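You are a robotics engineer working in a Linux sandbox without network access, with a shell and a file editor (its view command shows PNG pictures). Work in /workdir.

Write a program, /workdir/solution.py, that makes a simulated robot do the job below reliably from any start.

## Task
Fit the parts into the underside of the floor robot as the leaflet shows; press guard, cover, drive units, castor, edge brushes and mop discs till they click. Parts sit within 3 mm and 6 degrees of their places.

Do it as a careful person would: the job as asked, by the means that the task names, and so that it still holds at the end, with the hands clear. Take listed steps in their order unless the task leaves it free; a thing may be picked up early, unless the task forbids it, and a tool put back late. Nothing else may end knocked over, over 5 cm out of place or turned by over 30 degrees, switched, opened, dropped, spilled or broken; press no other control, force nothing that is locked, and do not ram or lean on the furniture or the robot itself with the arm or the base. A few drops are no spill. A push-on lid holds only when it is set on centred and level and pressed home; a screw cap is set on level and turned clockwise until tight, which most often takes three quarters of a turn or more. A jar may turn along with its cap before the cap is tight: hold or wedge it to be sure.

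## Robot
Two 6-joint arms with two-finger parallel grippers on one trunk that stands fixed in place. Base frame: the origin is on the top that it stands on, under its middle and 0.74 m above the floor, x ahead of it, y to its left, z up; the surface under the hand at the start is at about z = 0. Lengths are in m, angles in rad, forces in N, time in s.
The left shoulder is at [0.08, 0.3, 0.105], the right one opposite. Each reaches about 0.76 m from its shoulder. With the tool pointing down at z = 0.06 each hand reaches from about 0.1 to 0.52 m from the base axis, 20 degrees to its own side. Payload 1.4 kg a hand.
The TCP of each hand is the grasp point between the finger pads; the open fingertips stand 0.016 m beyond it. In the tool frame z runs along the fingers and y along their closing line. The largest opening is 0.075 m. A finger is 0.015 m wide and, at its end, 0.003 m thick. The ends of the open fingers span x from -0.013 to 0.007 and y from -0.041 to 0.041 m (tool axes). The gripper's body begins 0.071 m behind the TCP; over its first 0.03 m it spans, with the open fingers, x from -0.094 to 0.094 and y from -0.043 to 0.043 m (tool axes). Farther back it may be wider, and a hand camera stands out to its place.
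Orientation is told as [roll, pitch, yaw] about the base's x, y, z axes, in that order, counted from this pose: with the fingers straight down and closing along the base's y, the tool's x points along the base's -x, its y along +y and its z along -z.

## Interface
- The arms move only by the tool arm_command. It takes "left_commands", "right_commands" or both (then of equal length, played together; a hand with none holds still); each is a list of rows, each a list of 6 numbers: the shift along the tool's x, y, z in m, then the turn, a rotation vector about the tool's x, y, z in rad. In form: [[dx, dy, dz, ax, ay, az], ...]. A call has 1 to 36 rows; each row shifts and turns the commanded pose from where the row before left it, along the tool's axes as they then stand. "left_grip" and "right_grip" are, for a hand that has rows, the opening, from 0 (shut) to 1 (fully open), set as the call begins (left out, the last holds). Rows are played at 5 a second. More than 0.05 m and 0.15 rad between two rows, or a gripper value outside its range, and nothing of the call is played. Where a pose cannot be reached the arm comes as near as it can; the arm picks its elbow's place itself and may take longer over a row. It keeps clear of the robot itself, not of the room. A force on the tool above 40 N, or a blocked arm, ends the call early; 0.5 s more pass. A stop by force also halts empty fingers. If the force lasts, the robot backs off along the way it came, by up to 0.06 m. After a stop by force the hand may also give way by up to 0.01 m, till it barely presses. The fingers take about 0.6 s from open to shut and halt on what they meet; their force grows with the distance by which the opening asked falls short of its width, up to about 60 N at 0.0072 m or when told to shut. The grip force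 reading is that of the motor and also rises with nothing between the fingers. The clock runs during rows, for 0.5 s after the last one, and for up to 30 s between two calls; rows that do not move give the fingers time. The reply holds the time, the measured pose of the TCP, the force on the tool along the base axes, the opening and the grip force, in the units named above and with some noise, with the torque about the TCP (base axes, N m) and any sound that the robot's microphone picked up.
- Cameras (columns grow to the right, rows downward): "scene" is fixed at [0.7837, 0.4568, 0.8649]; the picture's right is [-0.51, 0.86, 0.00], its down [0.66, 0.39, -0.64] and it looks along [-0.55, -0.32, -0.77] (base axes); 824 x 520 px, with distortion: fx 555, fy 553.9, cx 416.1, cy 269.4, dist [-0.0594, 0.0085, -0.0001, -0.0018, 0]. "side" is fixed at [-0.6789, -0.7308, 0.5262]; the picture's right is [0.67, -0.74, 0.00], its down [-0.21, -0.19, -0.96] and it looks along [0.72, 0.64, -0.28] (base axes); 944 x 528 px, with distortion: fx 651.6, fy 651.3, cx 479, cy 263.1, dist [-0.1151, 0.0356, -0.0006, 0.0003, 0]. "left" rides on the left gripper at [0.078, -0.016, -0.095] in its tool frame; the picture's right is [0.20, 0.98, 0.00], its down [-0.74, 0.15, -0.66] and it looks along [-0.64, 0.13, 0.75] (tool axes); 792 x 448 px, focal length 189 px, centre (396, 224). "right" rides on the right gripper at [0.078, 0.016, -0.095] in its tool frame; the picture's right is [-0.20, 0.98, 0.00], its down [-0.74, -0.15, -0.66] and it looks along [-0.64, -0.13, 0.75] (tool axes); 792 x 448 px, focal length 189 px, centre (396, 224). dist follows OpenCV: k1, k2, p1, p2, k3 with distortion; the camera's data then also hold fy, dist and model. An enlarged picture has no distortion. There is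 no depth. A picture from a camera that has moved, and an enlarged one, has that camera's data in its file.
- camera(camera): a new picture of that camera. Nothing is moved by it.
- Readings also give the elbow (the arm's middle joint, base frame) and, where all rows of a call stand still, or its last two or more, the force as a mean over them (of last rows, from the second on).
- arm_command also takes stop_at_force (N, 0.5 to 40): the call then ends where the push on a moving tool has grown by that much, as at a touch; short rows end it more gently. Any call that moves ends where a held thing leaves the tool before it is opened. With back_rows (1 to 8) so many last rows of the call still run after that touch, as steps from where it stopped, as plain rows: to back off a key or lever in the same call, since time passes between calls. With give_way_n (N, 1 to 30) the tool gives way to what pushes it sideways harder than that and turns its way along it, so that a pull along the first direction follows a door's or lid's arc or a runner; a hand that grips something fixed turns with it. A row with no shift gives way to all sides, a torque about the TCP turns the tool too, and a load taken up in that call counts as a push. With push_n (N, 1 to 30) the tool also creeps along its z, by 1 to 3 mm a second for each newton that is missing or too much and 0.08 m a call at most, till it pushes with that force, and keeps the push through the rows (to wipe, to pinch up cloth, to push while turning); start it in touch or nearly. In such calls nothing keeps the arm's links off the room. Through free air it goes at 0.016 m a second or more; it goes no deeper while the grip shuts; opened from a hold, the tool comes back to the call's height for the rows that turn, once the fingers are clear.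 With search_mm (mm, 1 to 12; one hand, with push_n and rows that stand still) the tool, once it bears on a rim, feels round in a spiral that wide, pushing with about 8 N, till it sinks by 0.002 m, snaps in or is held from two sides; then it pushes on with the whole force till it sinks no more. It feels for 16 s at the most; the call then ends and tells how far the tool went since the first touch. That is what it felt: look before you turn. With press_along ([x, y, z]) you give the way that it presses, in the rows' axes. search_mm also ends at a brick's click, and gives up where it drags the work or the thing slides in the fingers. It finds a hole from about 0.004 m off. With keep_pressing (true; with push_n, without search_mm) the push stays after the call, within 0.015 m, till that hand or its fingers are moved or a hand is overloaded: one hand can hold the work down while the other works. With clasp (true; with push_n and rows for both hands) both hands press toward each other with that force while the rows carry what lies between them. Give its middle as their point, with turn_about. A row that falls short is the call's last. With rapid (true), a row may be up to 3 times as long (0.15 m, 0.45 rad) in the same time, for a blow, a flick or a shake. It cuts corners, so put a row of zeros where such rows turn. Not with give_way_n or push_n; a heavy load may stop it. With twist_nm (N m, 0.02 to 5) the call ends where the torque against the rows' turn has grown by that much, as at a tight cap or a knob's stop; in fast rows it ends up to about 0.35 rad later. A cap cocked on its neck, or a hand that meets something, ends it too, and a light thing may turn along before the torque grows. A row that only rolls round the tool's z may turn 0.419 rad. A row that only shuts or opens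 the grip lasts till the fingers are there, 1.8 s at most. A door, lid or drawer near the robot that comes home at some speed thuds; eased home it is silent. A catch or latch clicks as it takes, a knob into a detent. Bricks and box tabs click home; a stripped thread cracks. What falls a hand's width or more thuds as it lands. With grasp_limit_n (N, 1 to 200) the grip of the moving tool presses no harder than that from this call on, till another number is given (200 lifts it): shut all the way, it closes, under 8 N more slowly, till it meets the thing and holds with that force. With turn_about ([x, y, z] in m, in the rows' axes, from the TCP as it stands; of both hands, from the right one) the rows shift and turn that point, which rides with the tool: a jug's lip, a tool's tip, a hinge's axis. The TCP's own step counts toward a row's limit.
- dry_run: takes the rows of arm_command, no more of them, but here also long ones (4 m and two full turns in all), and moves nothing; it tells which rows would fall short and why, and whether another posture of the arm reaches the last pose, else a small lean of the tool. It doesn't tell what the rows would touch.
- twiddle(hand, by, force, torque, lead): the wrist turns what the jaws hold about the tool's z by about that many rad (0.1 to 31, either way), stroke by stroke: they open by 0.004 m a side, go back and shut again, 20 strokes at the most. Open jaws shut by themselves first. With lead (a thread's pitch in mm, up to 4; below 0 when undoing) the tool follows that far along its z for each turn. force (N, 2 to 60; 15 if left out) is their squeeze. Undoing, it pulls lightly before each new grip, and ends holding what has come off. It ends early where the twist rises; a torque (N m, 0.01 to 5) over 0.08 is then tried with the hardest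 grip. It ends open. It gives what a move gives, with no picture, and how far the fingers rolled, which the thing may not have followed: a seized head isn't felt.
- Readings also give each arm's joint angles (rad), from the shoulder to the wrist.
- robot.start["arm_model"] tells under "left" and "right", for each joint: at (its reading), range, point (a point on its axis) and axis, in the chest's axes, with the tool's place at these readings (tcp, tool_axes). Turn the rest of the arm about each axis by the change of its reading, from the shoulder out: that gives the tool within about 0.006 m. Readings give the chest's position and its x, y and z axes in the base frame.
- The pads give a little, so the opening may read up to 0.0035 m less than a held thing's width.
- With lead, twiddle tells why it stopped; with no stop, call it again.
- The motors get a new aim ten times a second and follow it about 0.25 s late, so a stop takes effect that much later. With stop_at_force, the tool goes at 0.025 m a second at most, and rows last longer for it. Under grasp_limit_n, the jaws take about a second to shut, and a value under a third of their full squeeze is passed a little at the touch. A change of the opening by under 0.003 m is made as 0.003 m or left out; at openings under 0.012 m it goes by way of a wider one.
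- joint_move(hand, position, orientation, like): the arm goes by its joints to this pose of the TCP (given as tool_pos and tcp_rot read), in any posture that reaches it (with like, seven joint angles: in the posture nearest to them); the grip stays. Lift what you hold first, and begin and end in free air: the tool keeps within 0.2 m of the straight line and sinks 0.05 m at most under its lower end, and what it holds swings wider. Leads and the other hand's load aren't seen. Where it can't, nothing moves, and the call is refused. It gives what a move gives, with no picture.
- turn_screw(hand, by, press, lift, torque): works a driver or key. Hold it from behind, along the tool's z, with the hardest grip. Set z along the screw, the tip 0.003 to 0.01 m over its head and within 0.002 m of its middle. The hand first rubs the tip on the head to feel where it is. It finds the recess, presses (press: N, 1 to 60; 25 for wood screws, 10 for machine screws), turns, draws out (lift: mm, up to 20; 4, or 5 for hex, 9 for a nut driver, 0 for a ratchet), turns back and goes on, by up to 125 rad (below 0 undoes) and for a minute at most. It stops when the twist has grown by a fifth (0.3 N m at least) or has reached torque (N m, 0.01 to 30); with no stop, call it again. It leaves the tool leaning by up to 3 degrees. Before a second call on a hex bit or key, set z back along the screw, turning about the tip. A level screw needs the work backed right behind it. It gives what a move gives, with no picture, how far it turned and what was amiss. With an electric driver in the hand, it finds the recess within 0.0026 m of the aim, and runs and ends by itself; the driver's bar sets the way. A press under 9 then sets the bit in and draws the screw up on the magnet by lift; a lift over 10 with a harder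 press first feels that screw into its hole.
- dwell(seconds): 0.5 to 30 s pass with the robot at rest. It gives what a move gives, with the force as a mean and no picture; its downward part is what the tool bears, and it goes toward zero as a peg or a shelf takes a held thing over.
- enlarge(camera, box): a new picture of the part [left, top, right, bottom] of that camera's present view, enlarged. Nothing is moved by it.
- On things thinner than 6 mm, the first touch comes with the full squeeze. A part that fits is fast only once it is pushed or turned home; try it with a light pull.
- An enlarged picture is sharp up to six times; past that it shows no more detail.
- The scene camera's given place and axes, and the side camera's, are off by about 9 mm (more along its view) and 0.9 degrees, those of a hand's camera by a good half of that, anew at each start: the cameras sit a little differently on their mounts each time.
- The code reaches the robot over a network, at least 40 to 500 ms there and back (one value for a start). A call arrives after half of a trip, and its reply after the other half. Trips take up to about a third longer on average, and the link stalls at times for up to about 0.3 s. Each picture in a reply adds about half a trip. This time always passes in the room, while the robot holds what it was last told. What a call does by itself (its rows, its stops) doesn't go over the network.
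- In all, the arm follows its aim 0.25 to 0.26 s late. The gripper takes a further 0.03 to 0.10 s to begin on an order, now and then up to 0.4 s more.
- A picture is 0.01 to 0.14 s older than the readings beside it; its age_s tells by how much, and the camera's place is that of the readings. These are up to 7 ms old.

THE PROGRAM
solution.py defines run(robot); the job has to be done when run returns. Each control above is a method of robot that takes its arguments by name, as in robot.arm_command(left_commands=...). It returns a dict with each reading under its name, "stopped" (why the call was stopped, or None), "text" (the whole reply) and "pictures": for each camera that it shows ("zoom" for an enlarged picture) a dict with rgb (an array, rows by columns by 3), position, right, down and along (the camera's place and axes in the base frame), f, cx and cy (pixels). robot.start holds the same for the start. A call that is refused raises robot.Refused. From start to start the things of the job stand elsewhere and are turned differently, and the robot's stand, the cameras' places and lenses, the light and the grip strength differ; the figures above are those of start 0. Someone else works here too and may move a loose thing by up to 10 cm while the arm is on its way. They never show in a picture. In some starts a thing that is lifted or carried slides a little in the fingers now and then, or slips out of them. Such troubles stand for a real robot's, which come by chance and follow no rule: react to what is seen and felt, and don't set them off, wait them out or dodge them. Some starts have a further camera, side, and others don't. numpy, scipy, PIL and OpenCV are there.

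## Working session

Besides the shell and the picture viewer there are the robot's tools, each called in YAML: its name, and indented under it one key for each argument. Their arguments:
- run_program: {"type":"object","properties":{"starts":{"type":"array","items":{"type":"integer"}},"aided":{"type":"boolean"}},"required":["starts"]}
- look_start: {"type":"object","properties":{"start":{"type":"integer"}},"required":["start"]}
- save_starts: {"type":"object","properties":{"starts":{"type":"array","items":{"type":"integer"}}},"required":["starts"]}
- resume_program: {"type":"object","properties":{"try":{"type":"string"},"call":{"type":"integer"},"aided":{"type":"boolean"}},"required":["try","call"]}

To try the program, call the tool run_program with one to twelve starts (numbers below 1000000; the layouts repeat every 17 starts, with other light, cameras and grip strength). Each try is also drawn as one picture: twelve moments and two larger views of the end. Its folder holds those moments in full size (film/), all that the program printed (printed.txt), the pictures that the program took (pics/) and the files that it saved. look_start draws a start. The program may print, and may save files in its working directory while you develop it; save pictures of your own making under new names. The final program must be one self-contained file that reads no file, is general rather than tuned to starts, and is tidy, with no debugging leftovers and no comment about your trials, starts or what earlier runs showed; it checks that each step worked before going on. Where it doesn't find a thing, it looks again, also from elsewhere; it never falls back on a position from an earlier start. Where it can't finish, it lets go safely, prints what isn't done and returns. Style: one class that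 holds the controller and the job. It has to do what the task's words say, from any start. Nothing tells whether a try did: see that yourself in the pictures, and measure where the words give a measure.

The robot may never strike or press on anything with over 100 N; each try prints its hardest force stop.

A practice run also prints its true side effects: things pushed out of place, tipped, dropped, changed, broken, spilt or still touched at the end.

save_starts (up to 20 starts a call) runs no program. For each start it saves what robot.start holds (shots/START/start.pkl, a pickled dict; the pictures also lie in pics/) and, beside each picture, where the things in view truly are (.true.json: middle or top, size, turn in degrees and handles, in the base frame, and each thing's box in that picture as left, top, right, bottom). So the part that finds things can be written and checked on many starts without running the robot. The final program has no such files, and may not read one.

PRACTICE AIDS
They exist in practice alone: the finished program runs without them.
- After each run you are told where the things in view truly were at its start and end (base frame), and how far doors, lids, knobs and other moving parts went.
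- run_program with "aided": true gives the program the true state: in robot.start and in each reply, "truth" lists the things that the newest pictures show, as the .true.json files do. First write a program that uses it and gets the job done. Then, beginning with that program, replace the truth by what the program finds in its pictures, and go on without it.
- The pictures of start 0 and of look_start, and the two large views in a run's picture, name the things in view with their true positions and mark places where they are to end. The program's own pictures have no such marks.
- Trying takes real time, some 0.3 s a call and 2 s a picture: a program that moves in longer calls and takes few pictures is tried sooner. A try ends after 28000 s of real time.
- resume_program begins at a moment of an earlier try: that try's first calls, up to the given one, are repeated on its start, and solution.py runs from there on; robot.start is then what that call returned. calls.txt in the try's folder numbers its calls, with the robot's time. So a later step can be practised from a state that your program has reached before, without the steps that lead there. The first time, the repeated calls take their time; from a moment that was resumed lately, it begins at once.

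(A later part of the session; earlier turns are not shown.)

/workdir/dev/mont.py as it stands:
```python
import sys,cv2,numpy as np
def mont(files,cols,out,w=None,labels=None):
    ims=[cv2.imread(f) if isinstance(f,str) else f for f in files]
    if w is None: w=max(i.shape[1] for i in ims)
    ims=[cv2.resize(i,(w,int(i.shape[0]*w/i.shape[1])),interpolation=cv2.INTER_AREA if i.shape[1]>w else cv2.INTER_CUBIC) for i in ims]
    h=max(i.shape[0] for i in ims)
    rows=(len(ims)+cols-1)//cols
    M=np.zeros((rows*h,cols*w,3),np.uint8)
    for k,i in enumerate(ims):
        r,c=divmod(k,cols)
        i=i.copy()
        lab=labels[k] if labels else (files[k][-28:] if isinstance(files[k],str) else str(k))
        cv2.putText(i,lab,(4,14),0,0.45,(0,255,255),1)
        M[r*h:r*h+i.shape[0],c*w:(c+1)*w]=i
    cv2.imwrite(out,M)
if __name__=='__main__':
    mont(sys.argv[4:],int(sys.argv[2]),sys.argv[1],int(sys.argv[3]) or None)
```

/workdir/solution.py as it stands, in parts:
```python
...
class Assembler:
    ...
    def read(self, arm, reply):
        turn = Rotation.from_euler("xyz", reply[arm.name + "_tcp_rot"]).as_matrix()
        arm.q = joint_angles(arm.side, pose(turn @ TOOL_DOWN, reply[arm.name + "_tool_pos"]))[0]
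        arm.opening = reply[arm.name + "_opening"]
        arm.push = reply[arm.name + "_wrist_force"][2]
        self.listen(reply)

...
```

View /workdir/tmp/m371b.png

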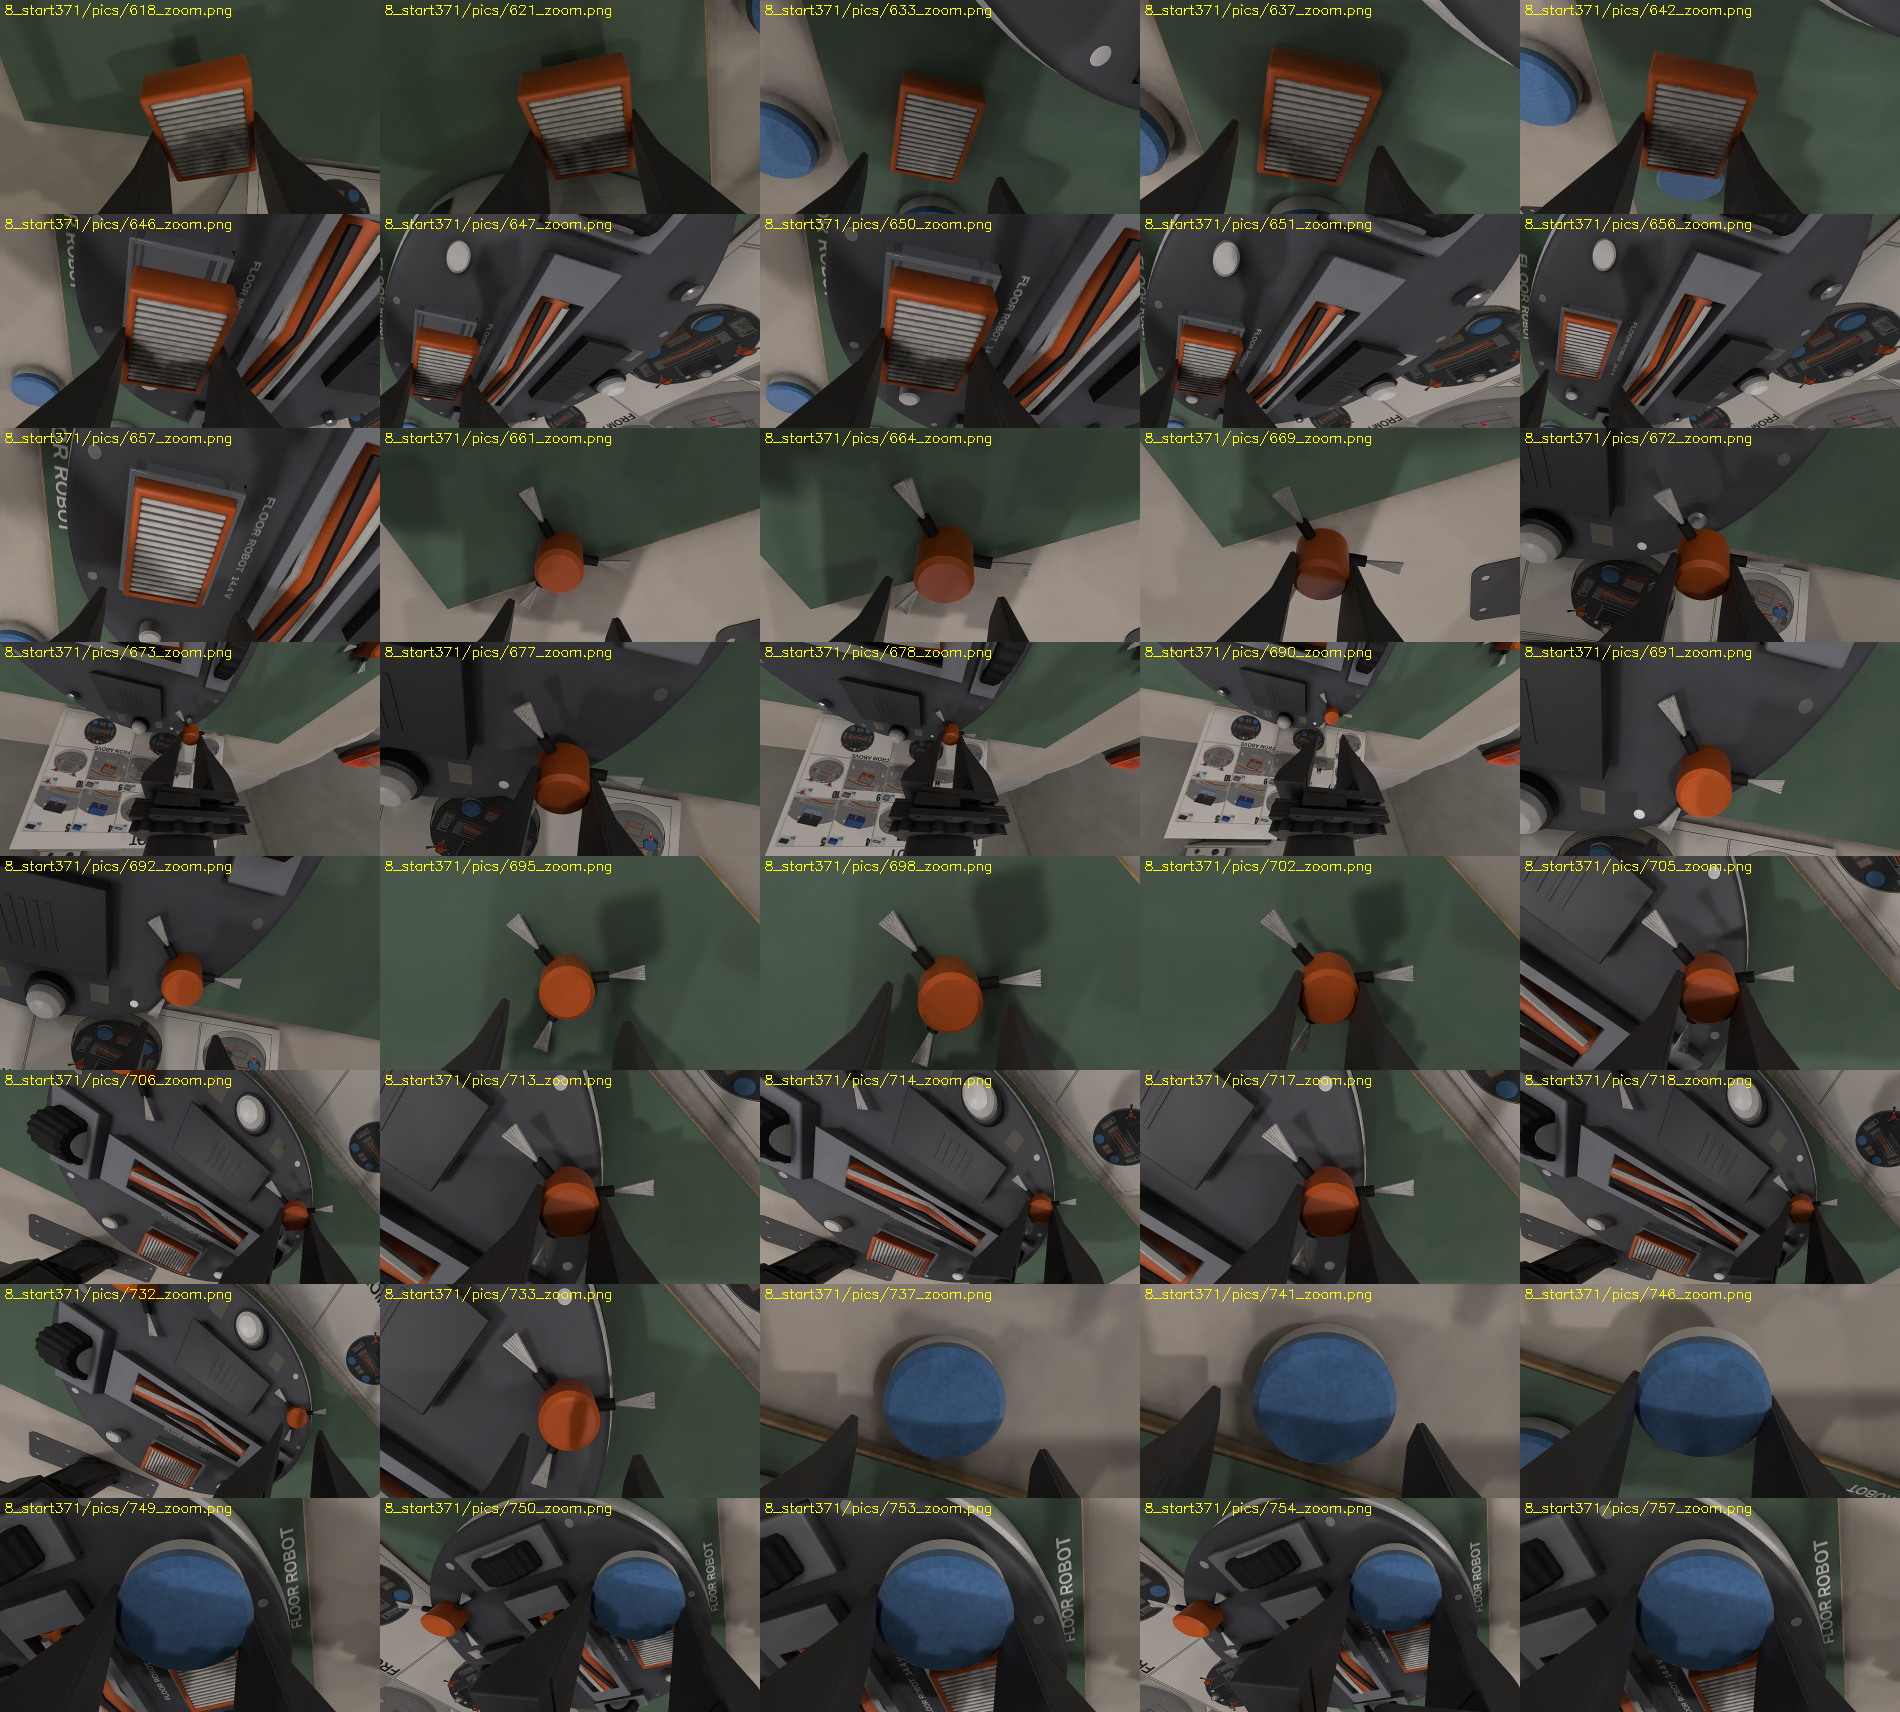

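```bash
cd /workdir && for s in 372 374 377 382 386 387; do echo "== $s"; cat runs/048_start$s/printed.txt; ls runs/048_start$s/pics/*.png | wc -l; done; cmp solution.py runs/048_start372/solution.py && echo same; grep -n "not held as it should be" -B25 solution.py | head -80
```

```text
== 372
Trying again: the roller guard is not held as it should be.
All parts are fitted.
221
== 374
Trying again: the battery cover is not held as it should be.
Trying again: the drive unit is not held as it should be.
Trying again: the drive unit does not go in.
Trying again: the left arm was stopped on its way.
All parts are fitted.
272
== 377
Trying again: the castor is not where it was.
All parts are fitted.
227
== 382
Trying again: the battery is not where it was.
All parts are fitted.
247
== 386
Trying again: the fingers do not get around the drive unit.
All parts are fitted.
243
== 387
Trying again: the filter is not where it was.
All parts are fitted.
228
same
1732-                if found.edge > (0.56 if found.quality > SEEN else 0.88) and found.merit > 1.04 * best.merit:
1733-                    best = found
1734-            if best.edge > 0.85:
1735-                break
1736-        return best.pose
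1737-
1738-    def sight_loose(self, arm, part, doubt):
1739-        tilt = 0.07 if self.uneven(part.kind, part.pose) else 0.025
1740-        sigmas = doubt * np.array([4 * MM, 4 * MM, 2.5 * MM, tilt, tilt, 0.08])
1741-        guesses = [(part.pose, sigmas), (self.rested(part, 0.35), sigmas * [3, 3, 1, 1, 1, 3]),
1742-                   (part.pose, 2.5 * sigmas)]
1743-        place = self.sight_part(arm, part, guesses, any_way=doubt >= 1)
1744-        if place is None:
1745-            self.lose(part, "is not where it was")
1746-        part.pose = place
1747-
1748-    def sight_held(self, arm, or_else=()):
1749-        """Measures how the held part sits in the fingers."""
1750-        part, tool = arm.part, true_tool(arm, arm.q)
1751-        part.pose = tool @ arm.held
1752-        guesses = [(part.pose, [2 * MM, 0.6 * MM, 2.5 * MM, 0.02, 0.06, 0.02]),
1753-                   *((tool @ held, [3 * MM, 1.5 * MM, 3 * MM, 0.12, 0.1, 0.12]) for held in or_else),
1754-                   (part.pose, [6 * MM, MM, 6 * MM, 0.06, 0.25, 0.06])]
1755-        place = self.sight_part(arm, part, guesses, tool[:3, :3]) if self.holds(arm) else None
1756-        if place is None:
1757:            raise RuntimeError(f"the {part.kind.name} is not held as it should be")
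```

```bash
cd /workdir && python dev/mont.py tmp/m372.png 8 240 $(ls runs/048_start372/pics/*.png | sed -n 40,135p); python dev/mont.py tmp/m374.png 10 200 $(ls runs/048_start374/pics/*.png | sed -n 90,239p)
```

```text
(no output)
```

View /workdir/tmp/m372.png

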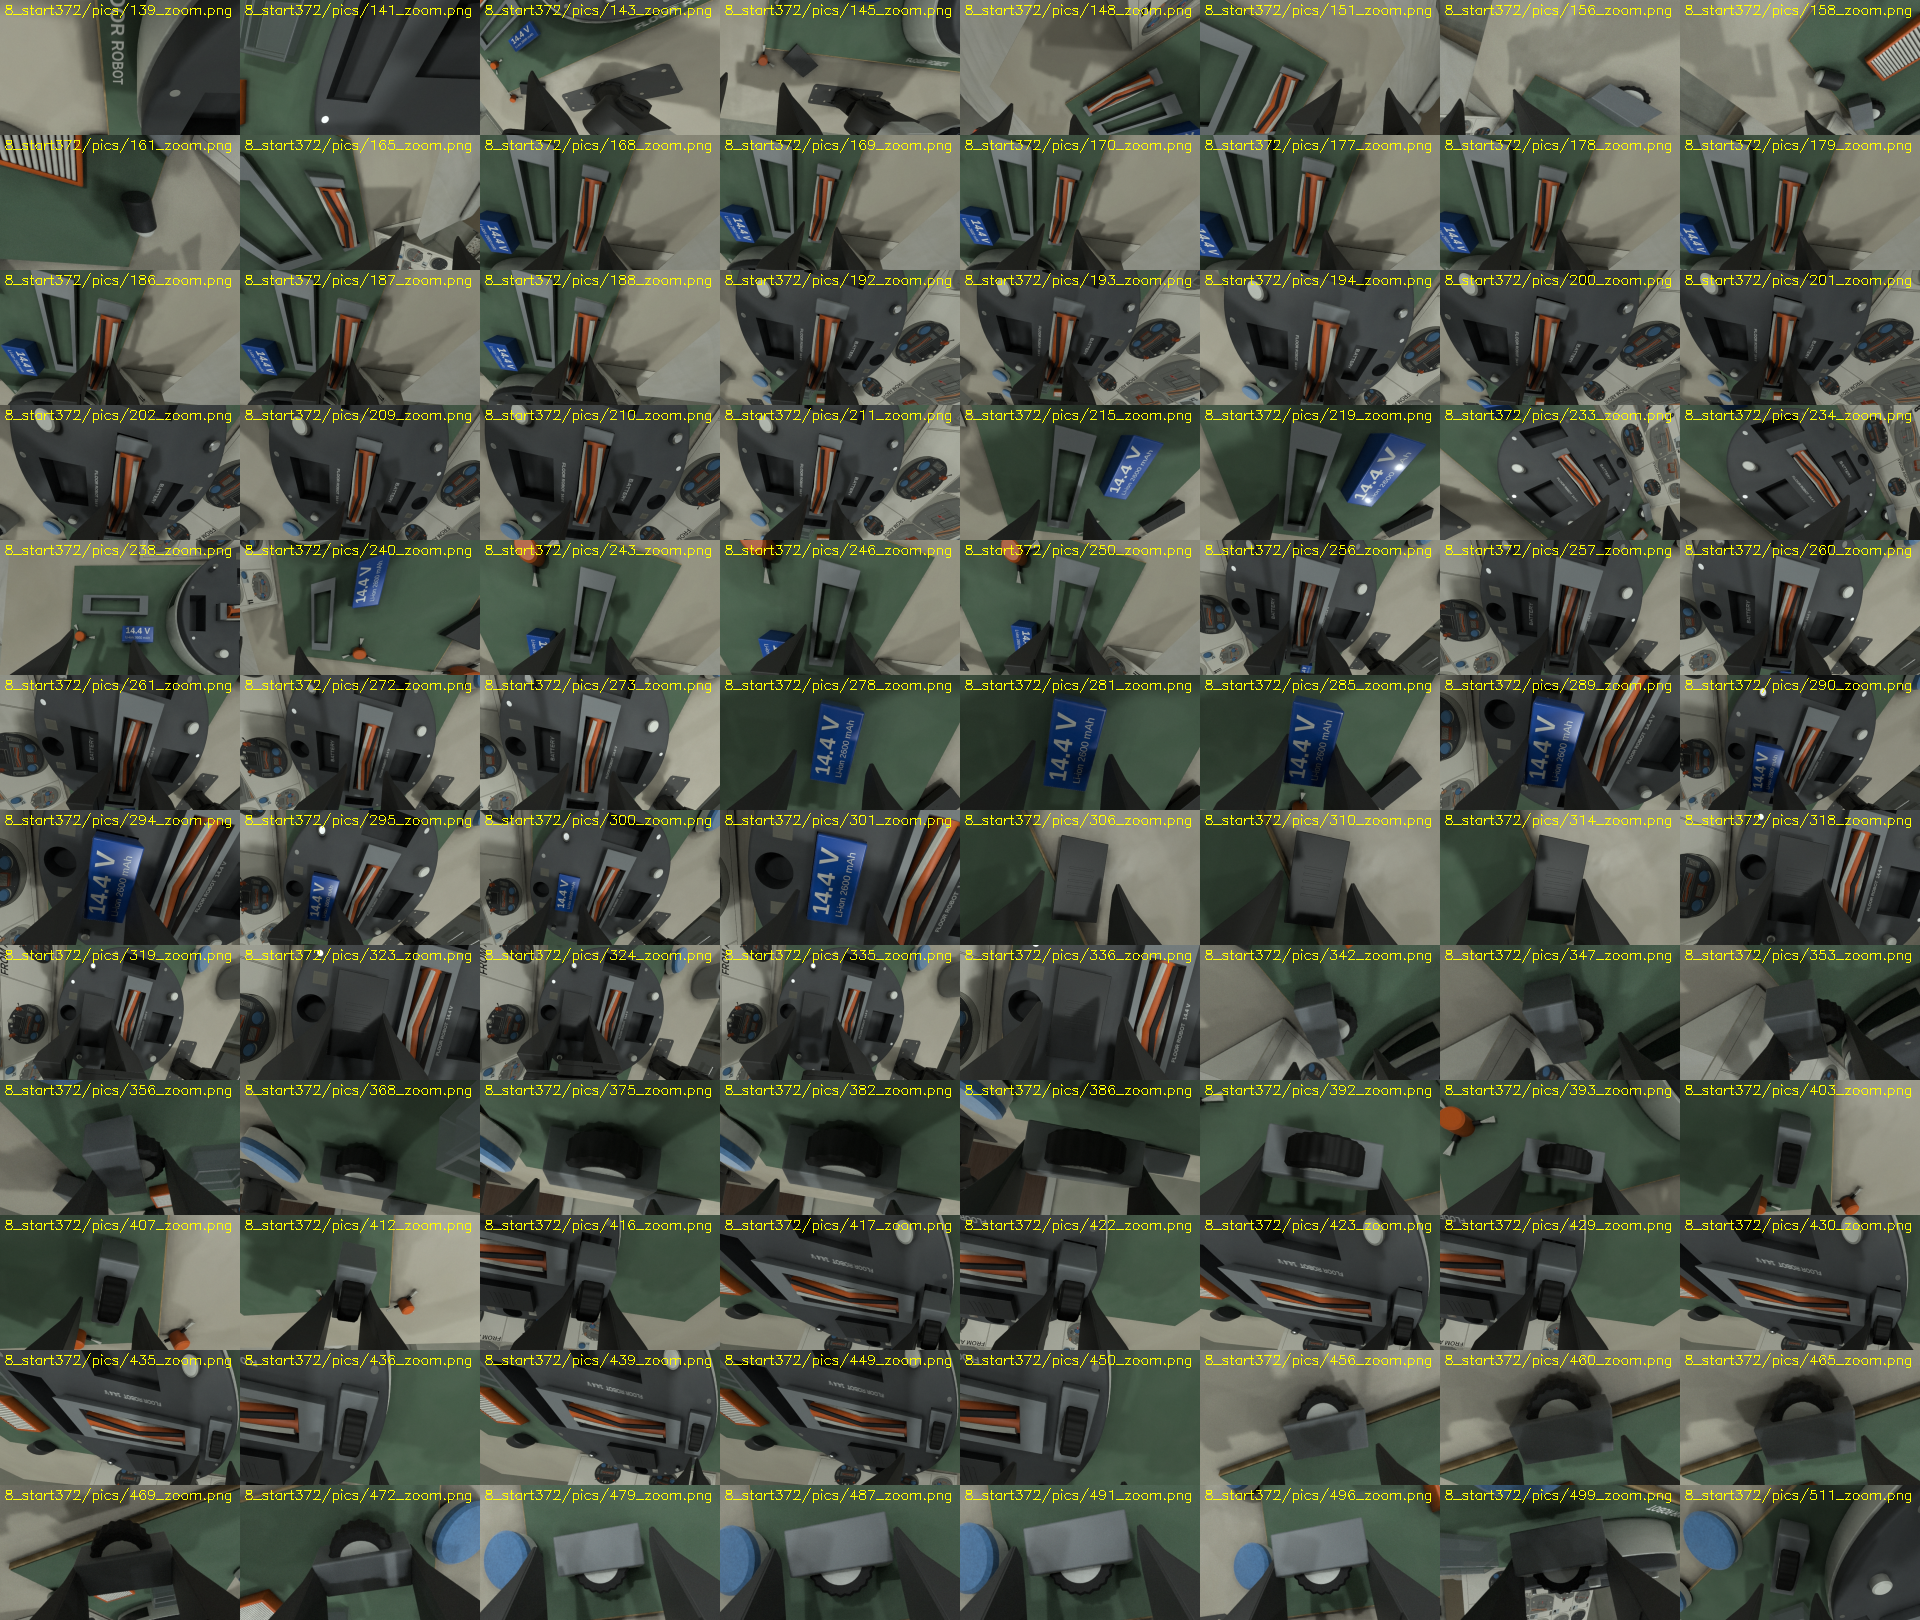

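View /workdir/tmp/m374.png

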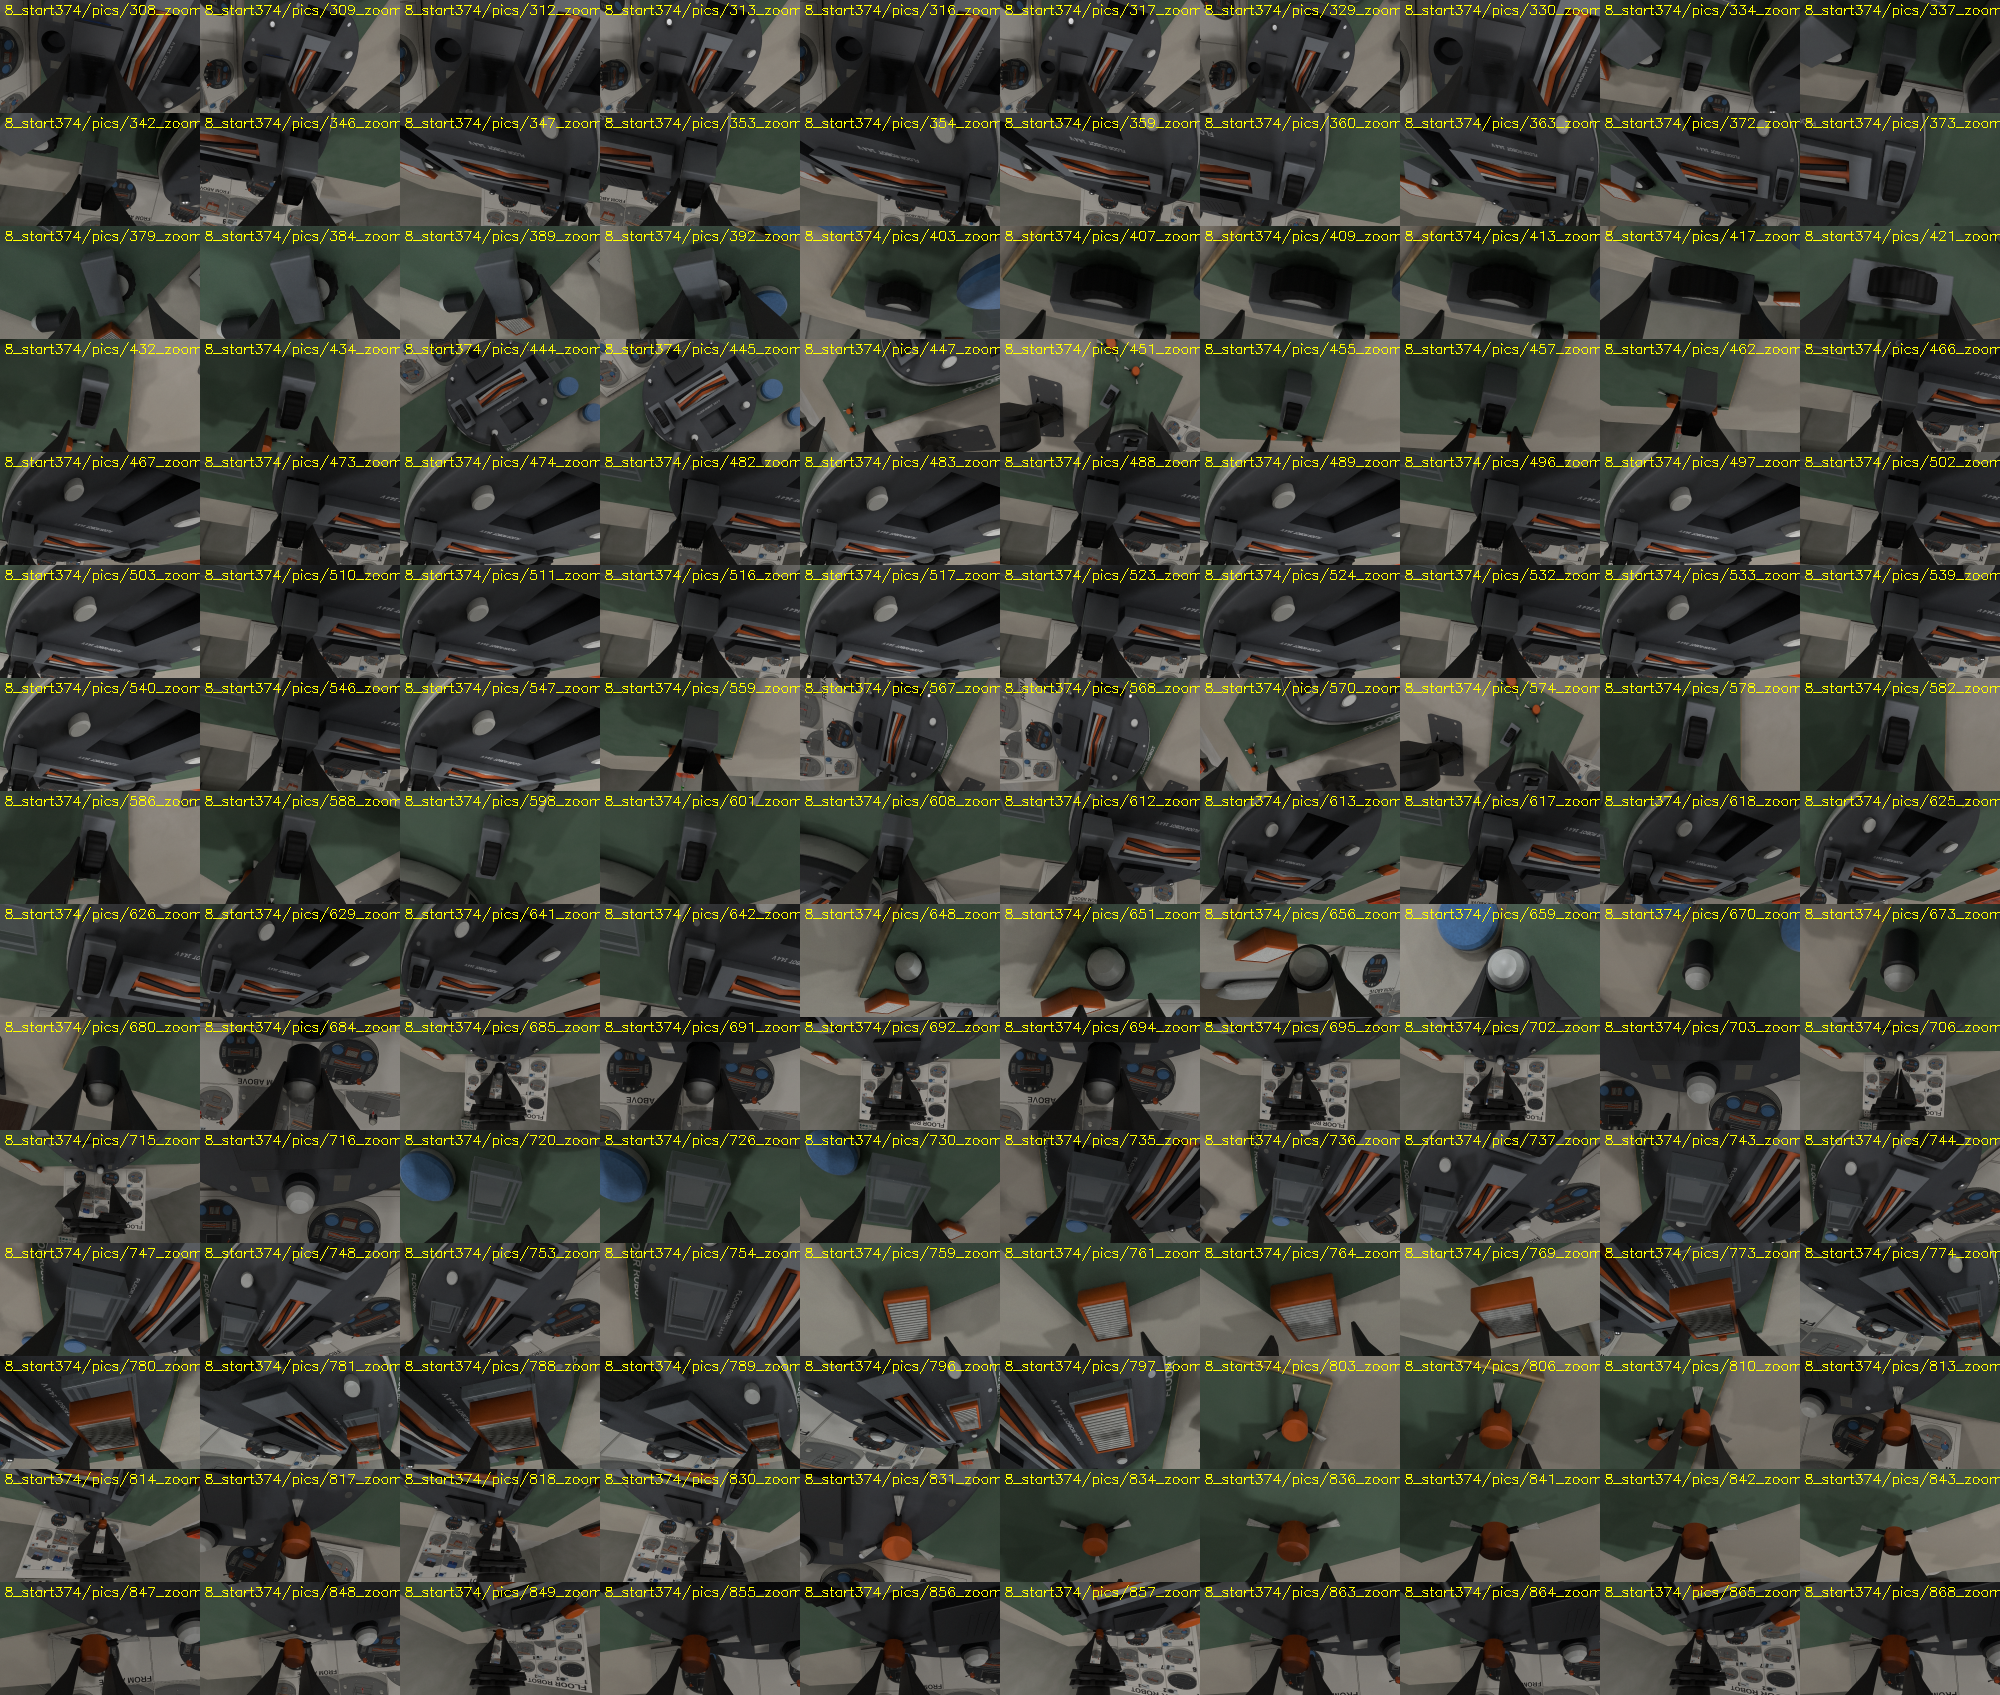

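```bash
cd /workdir && python dev/mont.py tmp/m374c.png 5 360 $(ls runs/048_start374/pics/*.png | sed -n 77,91p); python -c "import ast;ast.parse(open('solution.py').read());print('ok')"; grep -nE "open\(|pickle|imread|np\.load|truth" solution.py | head
```

```text
ok
```

View /workdir/tmp/m374c.png

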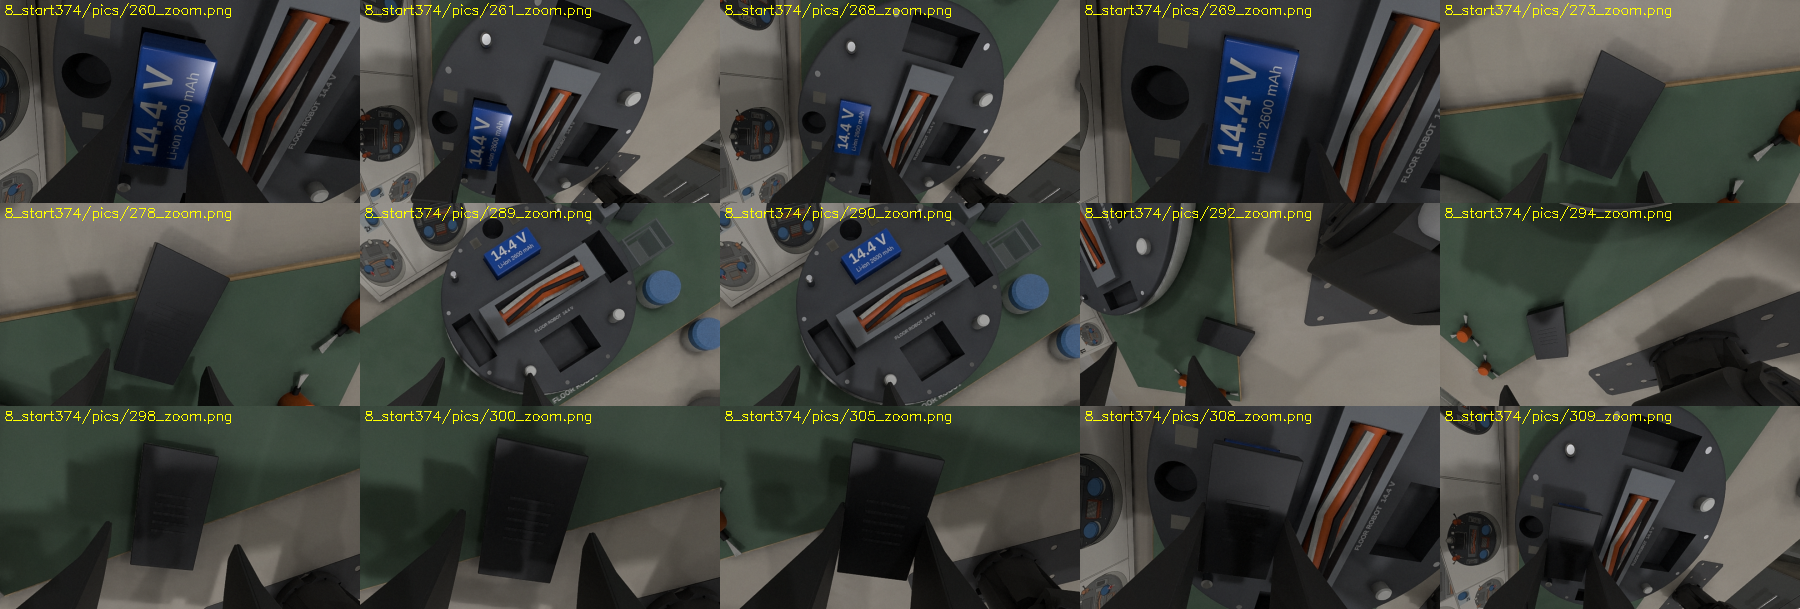

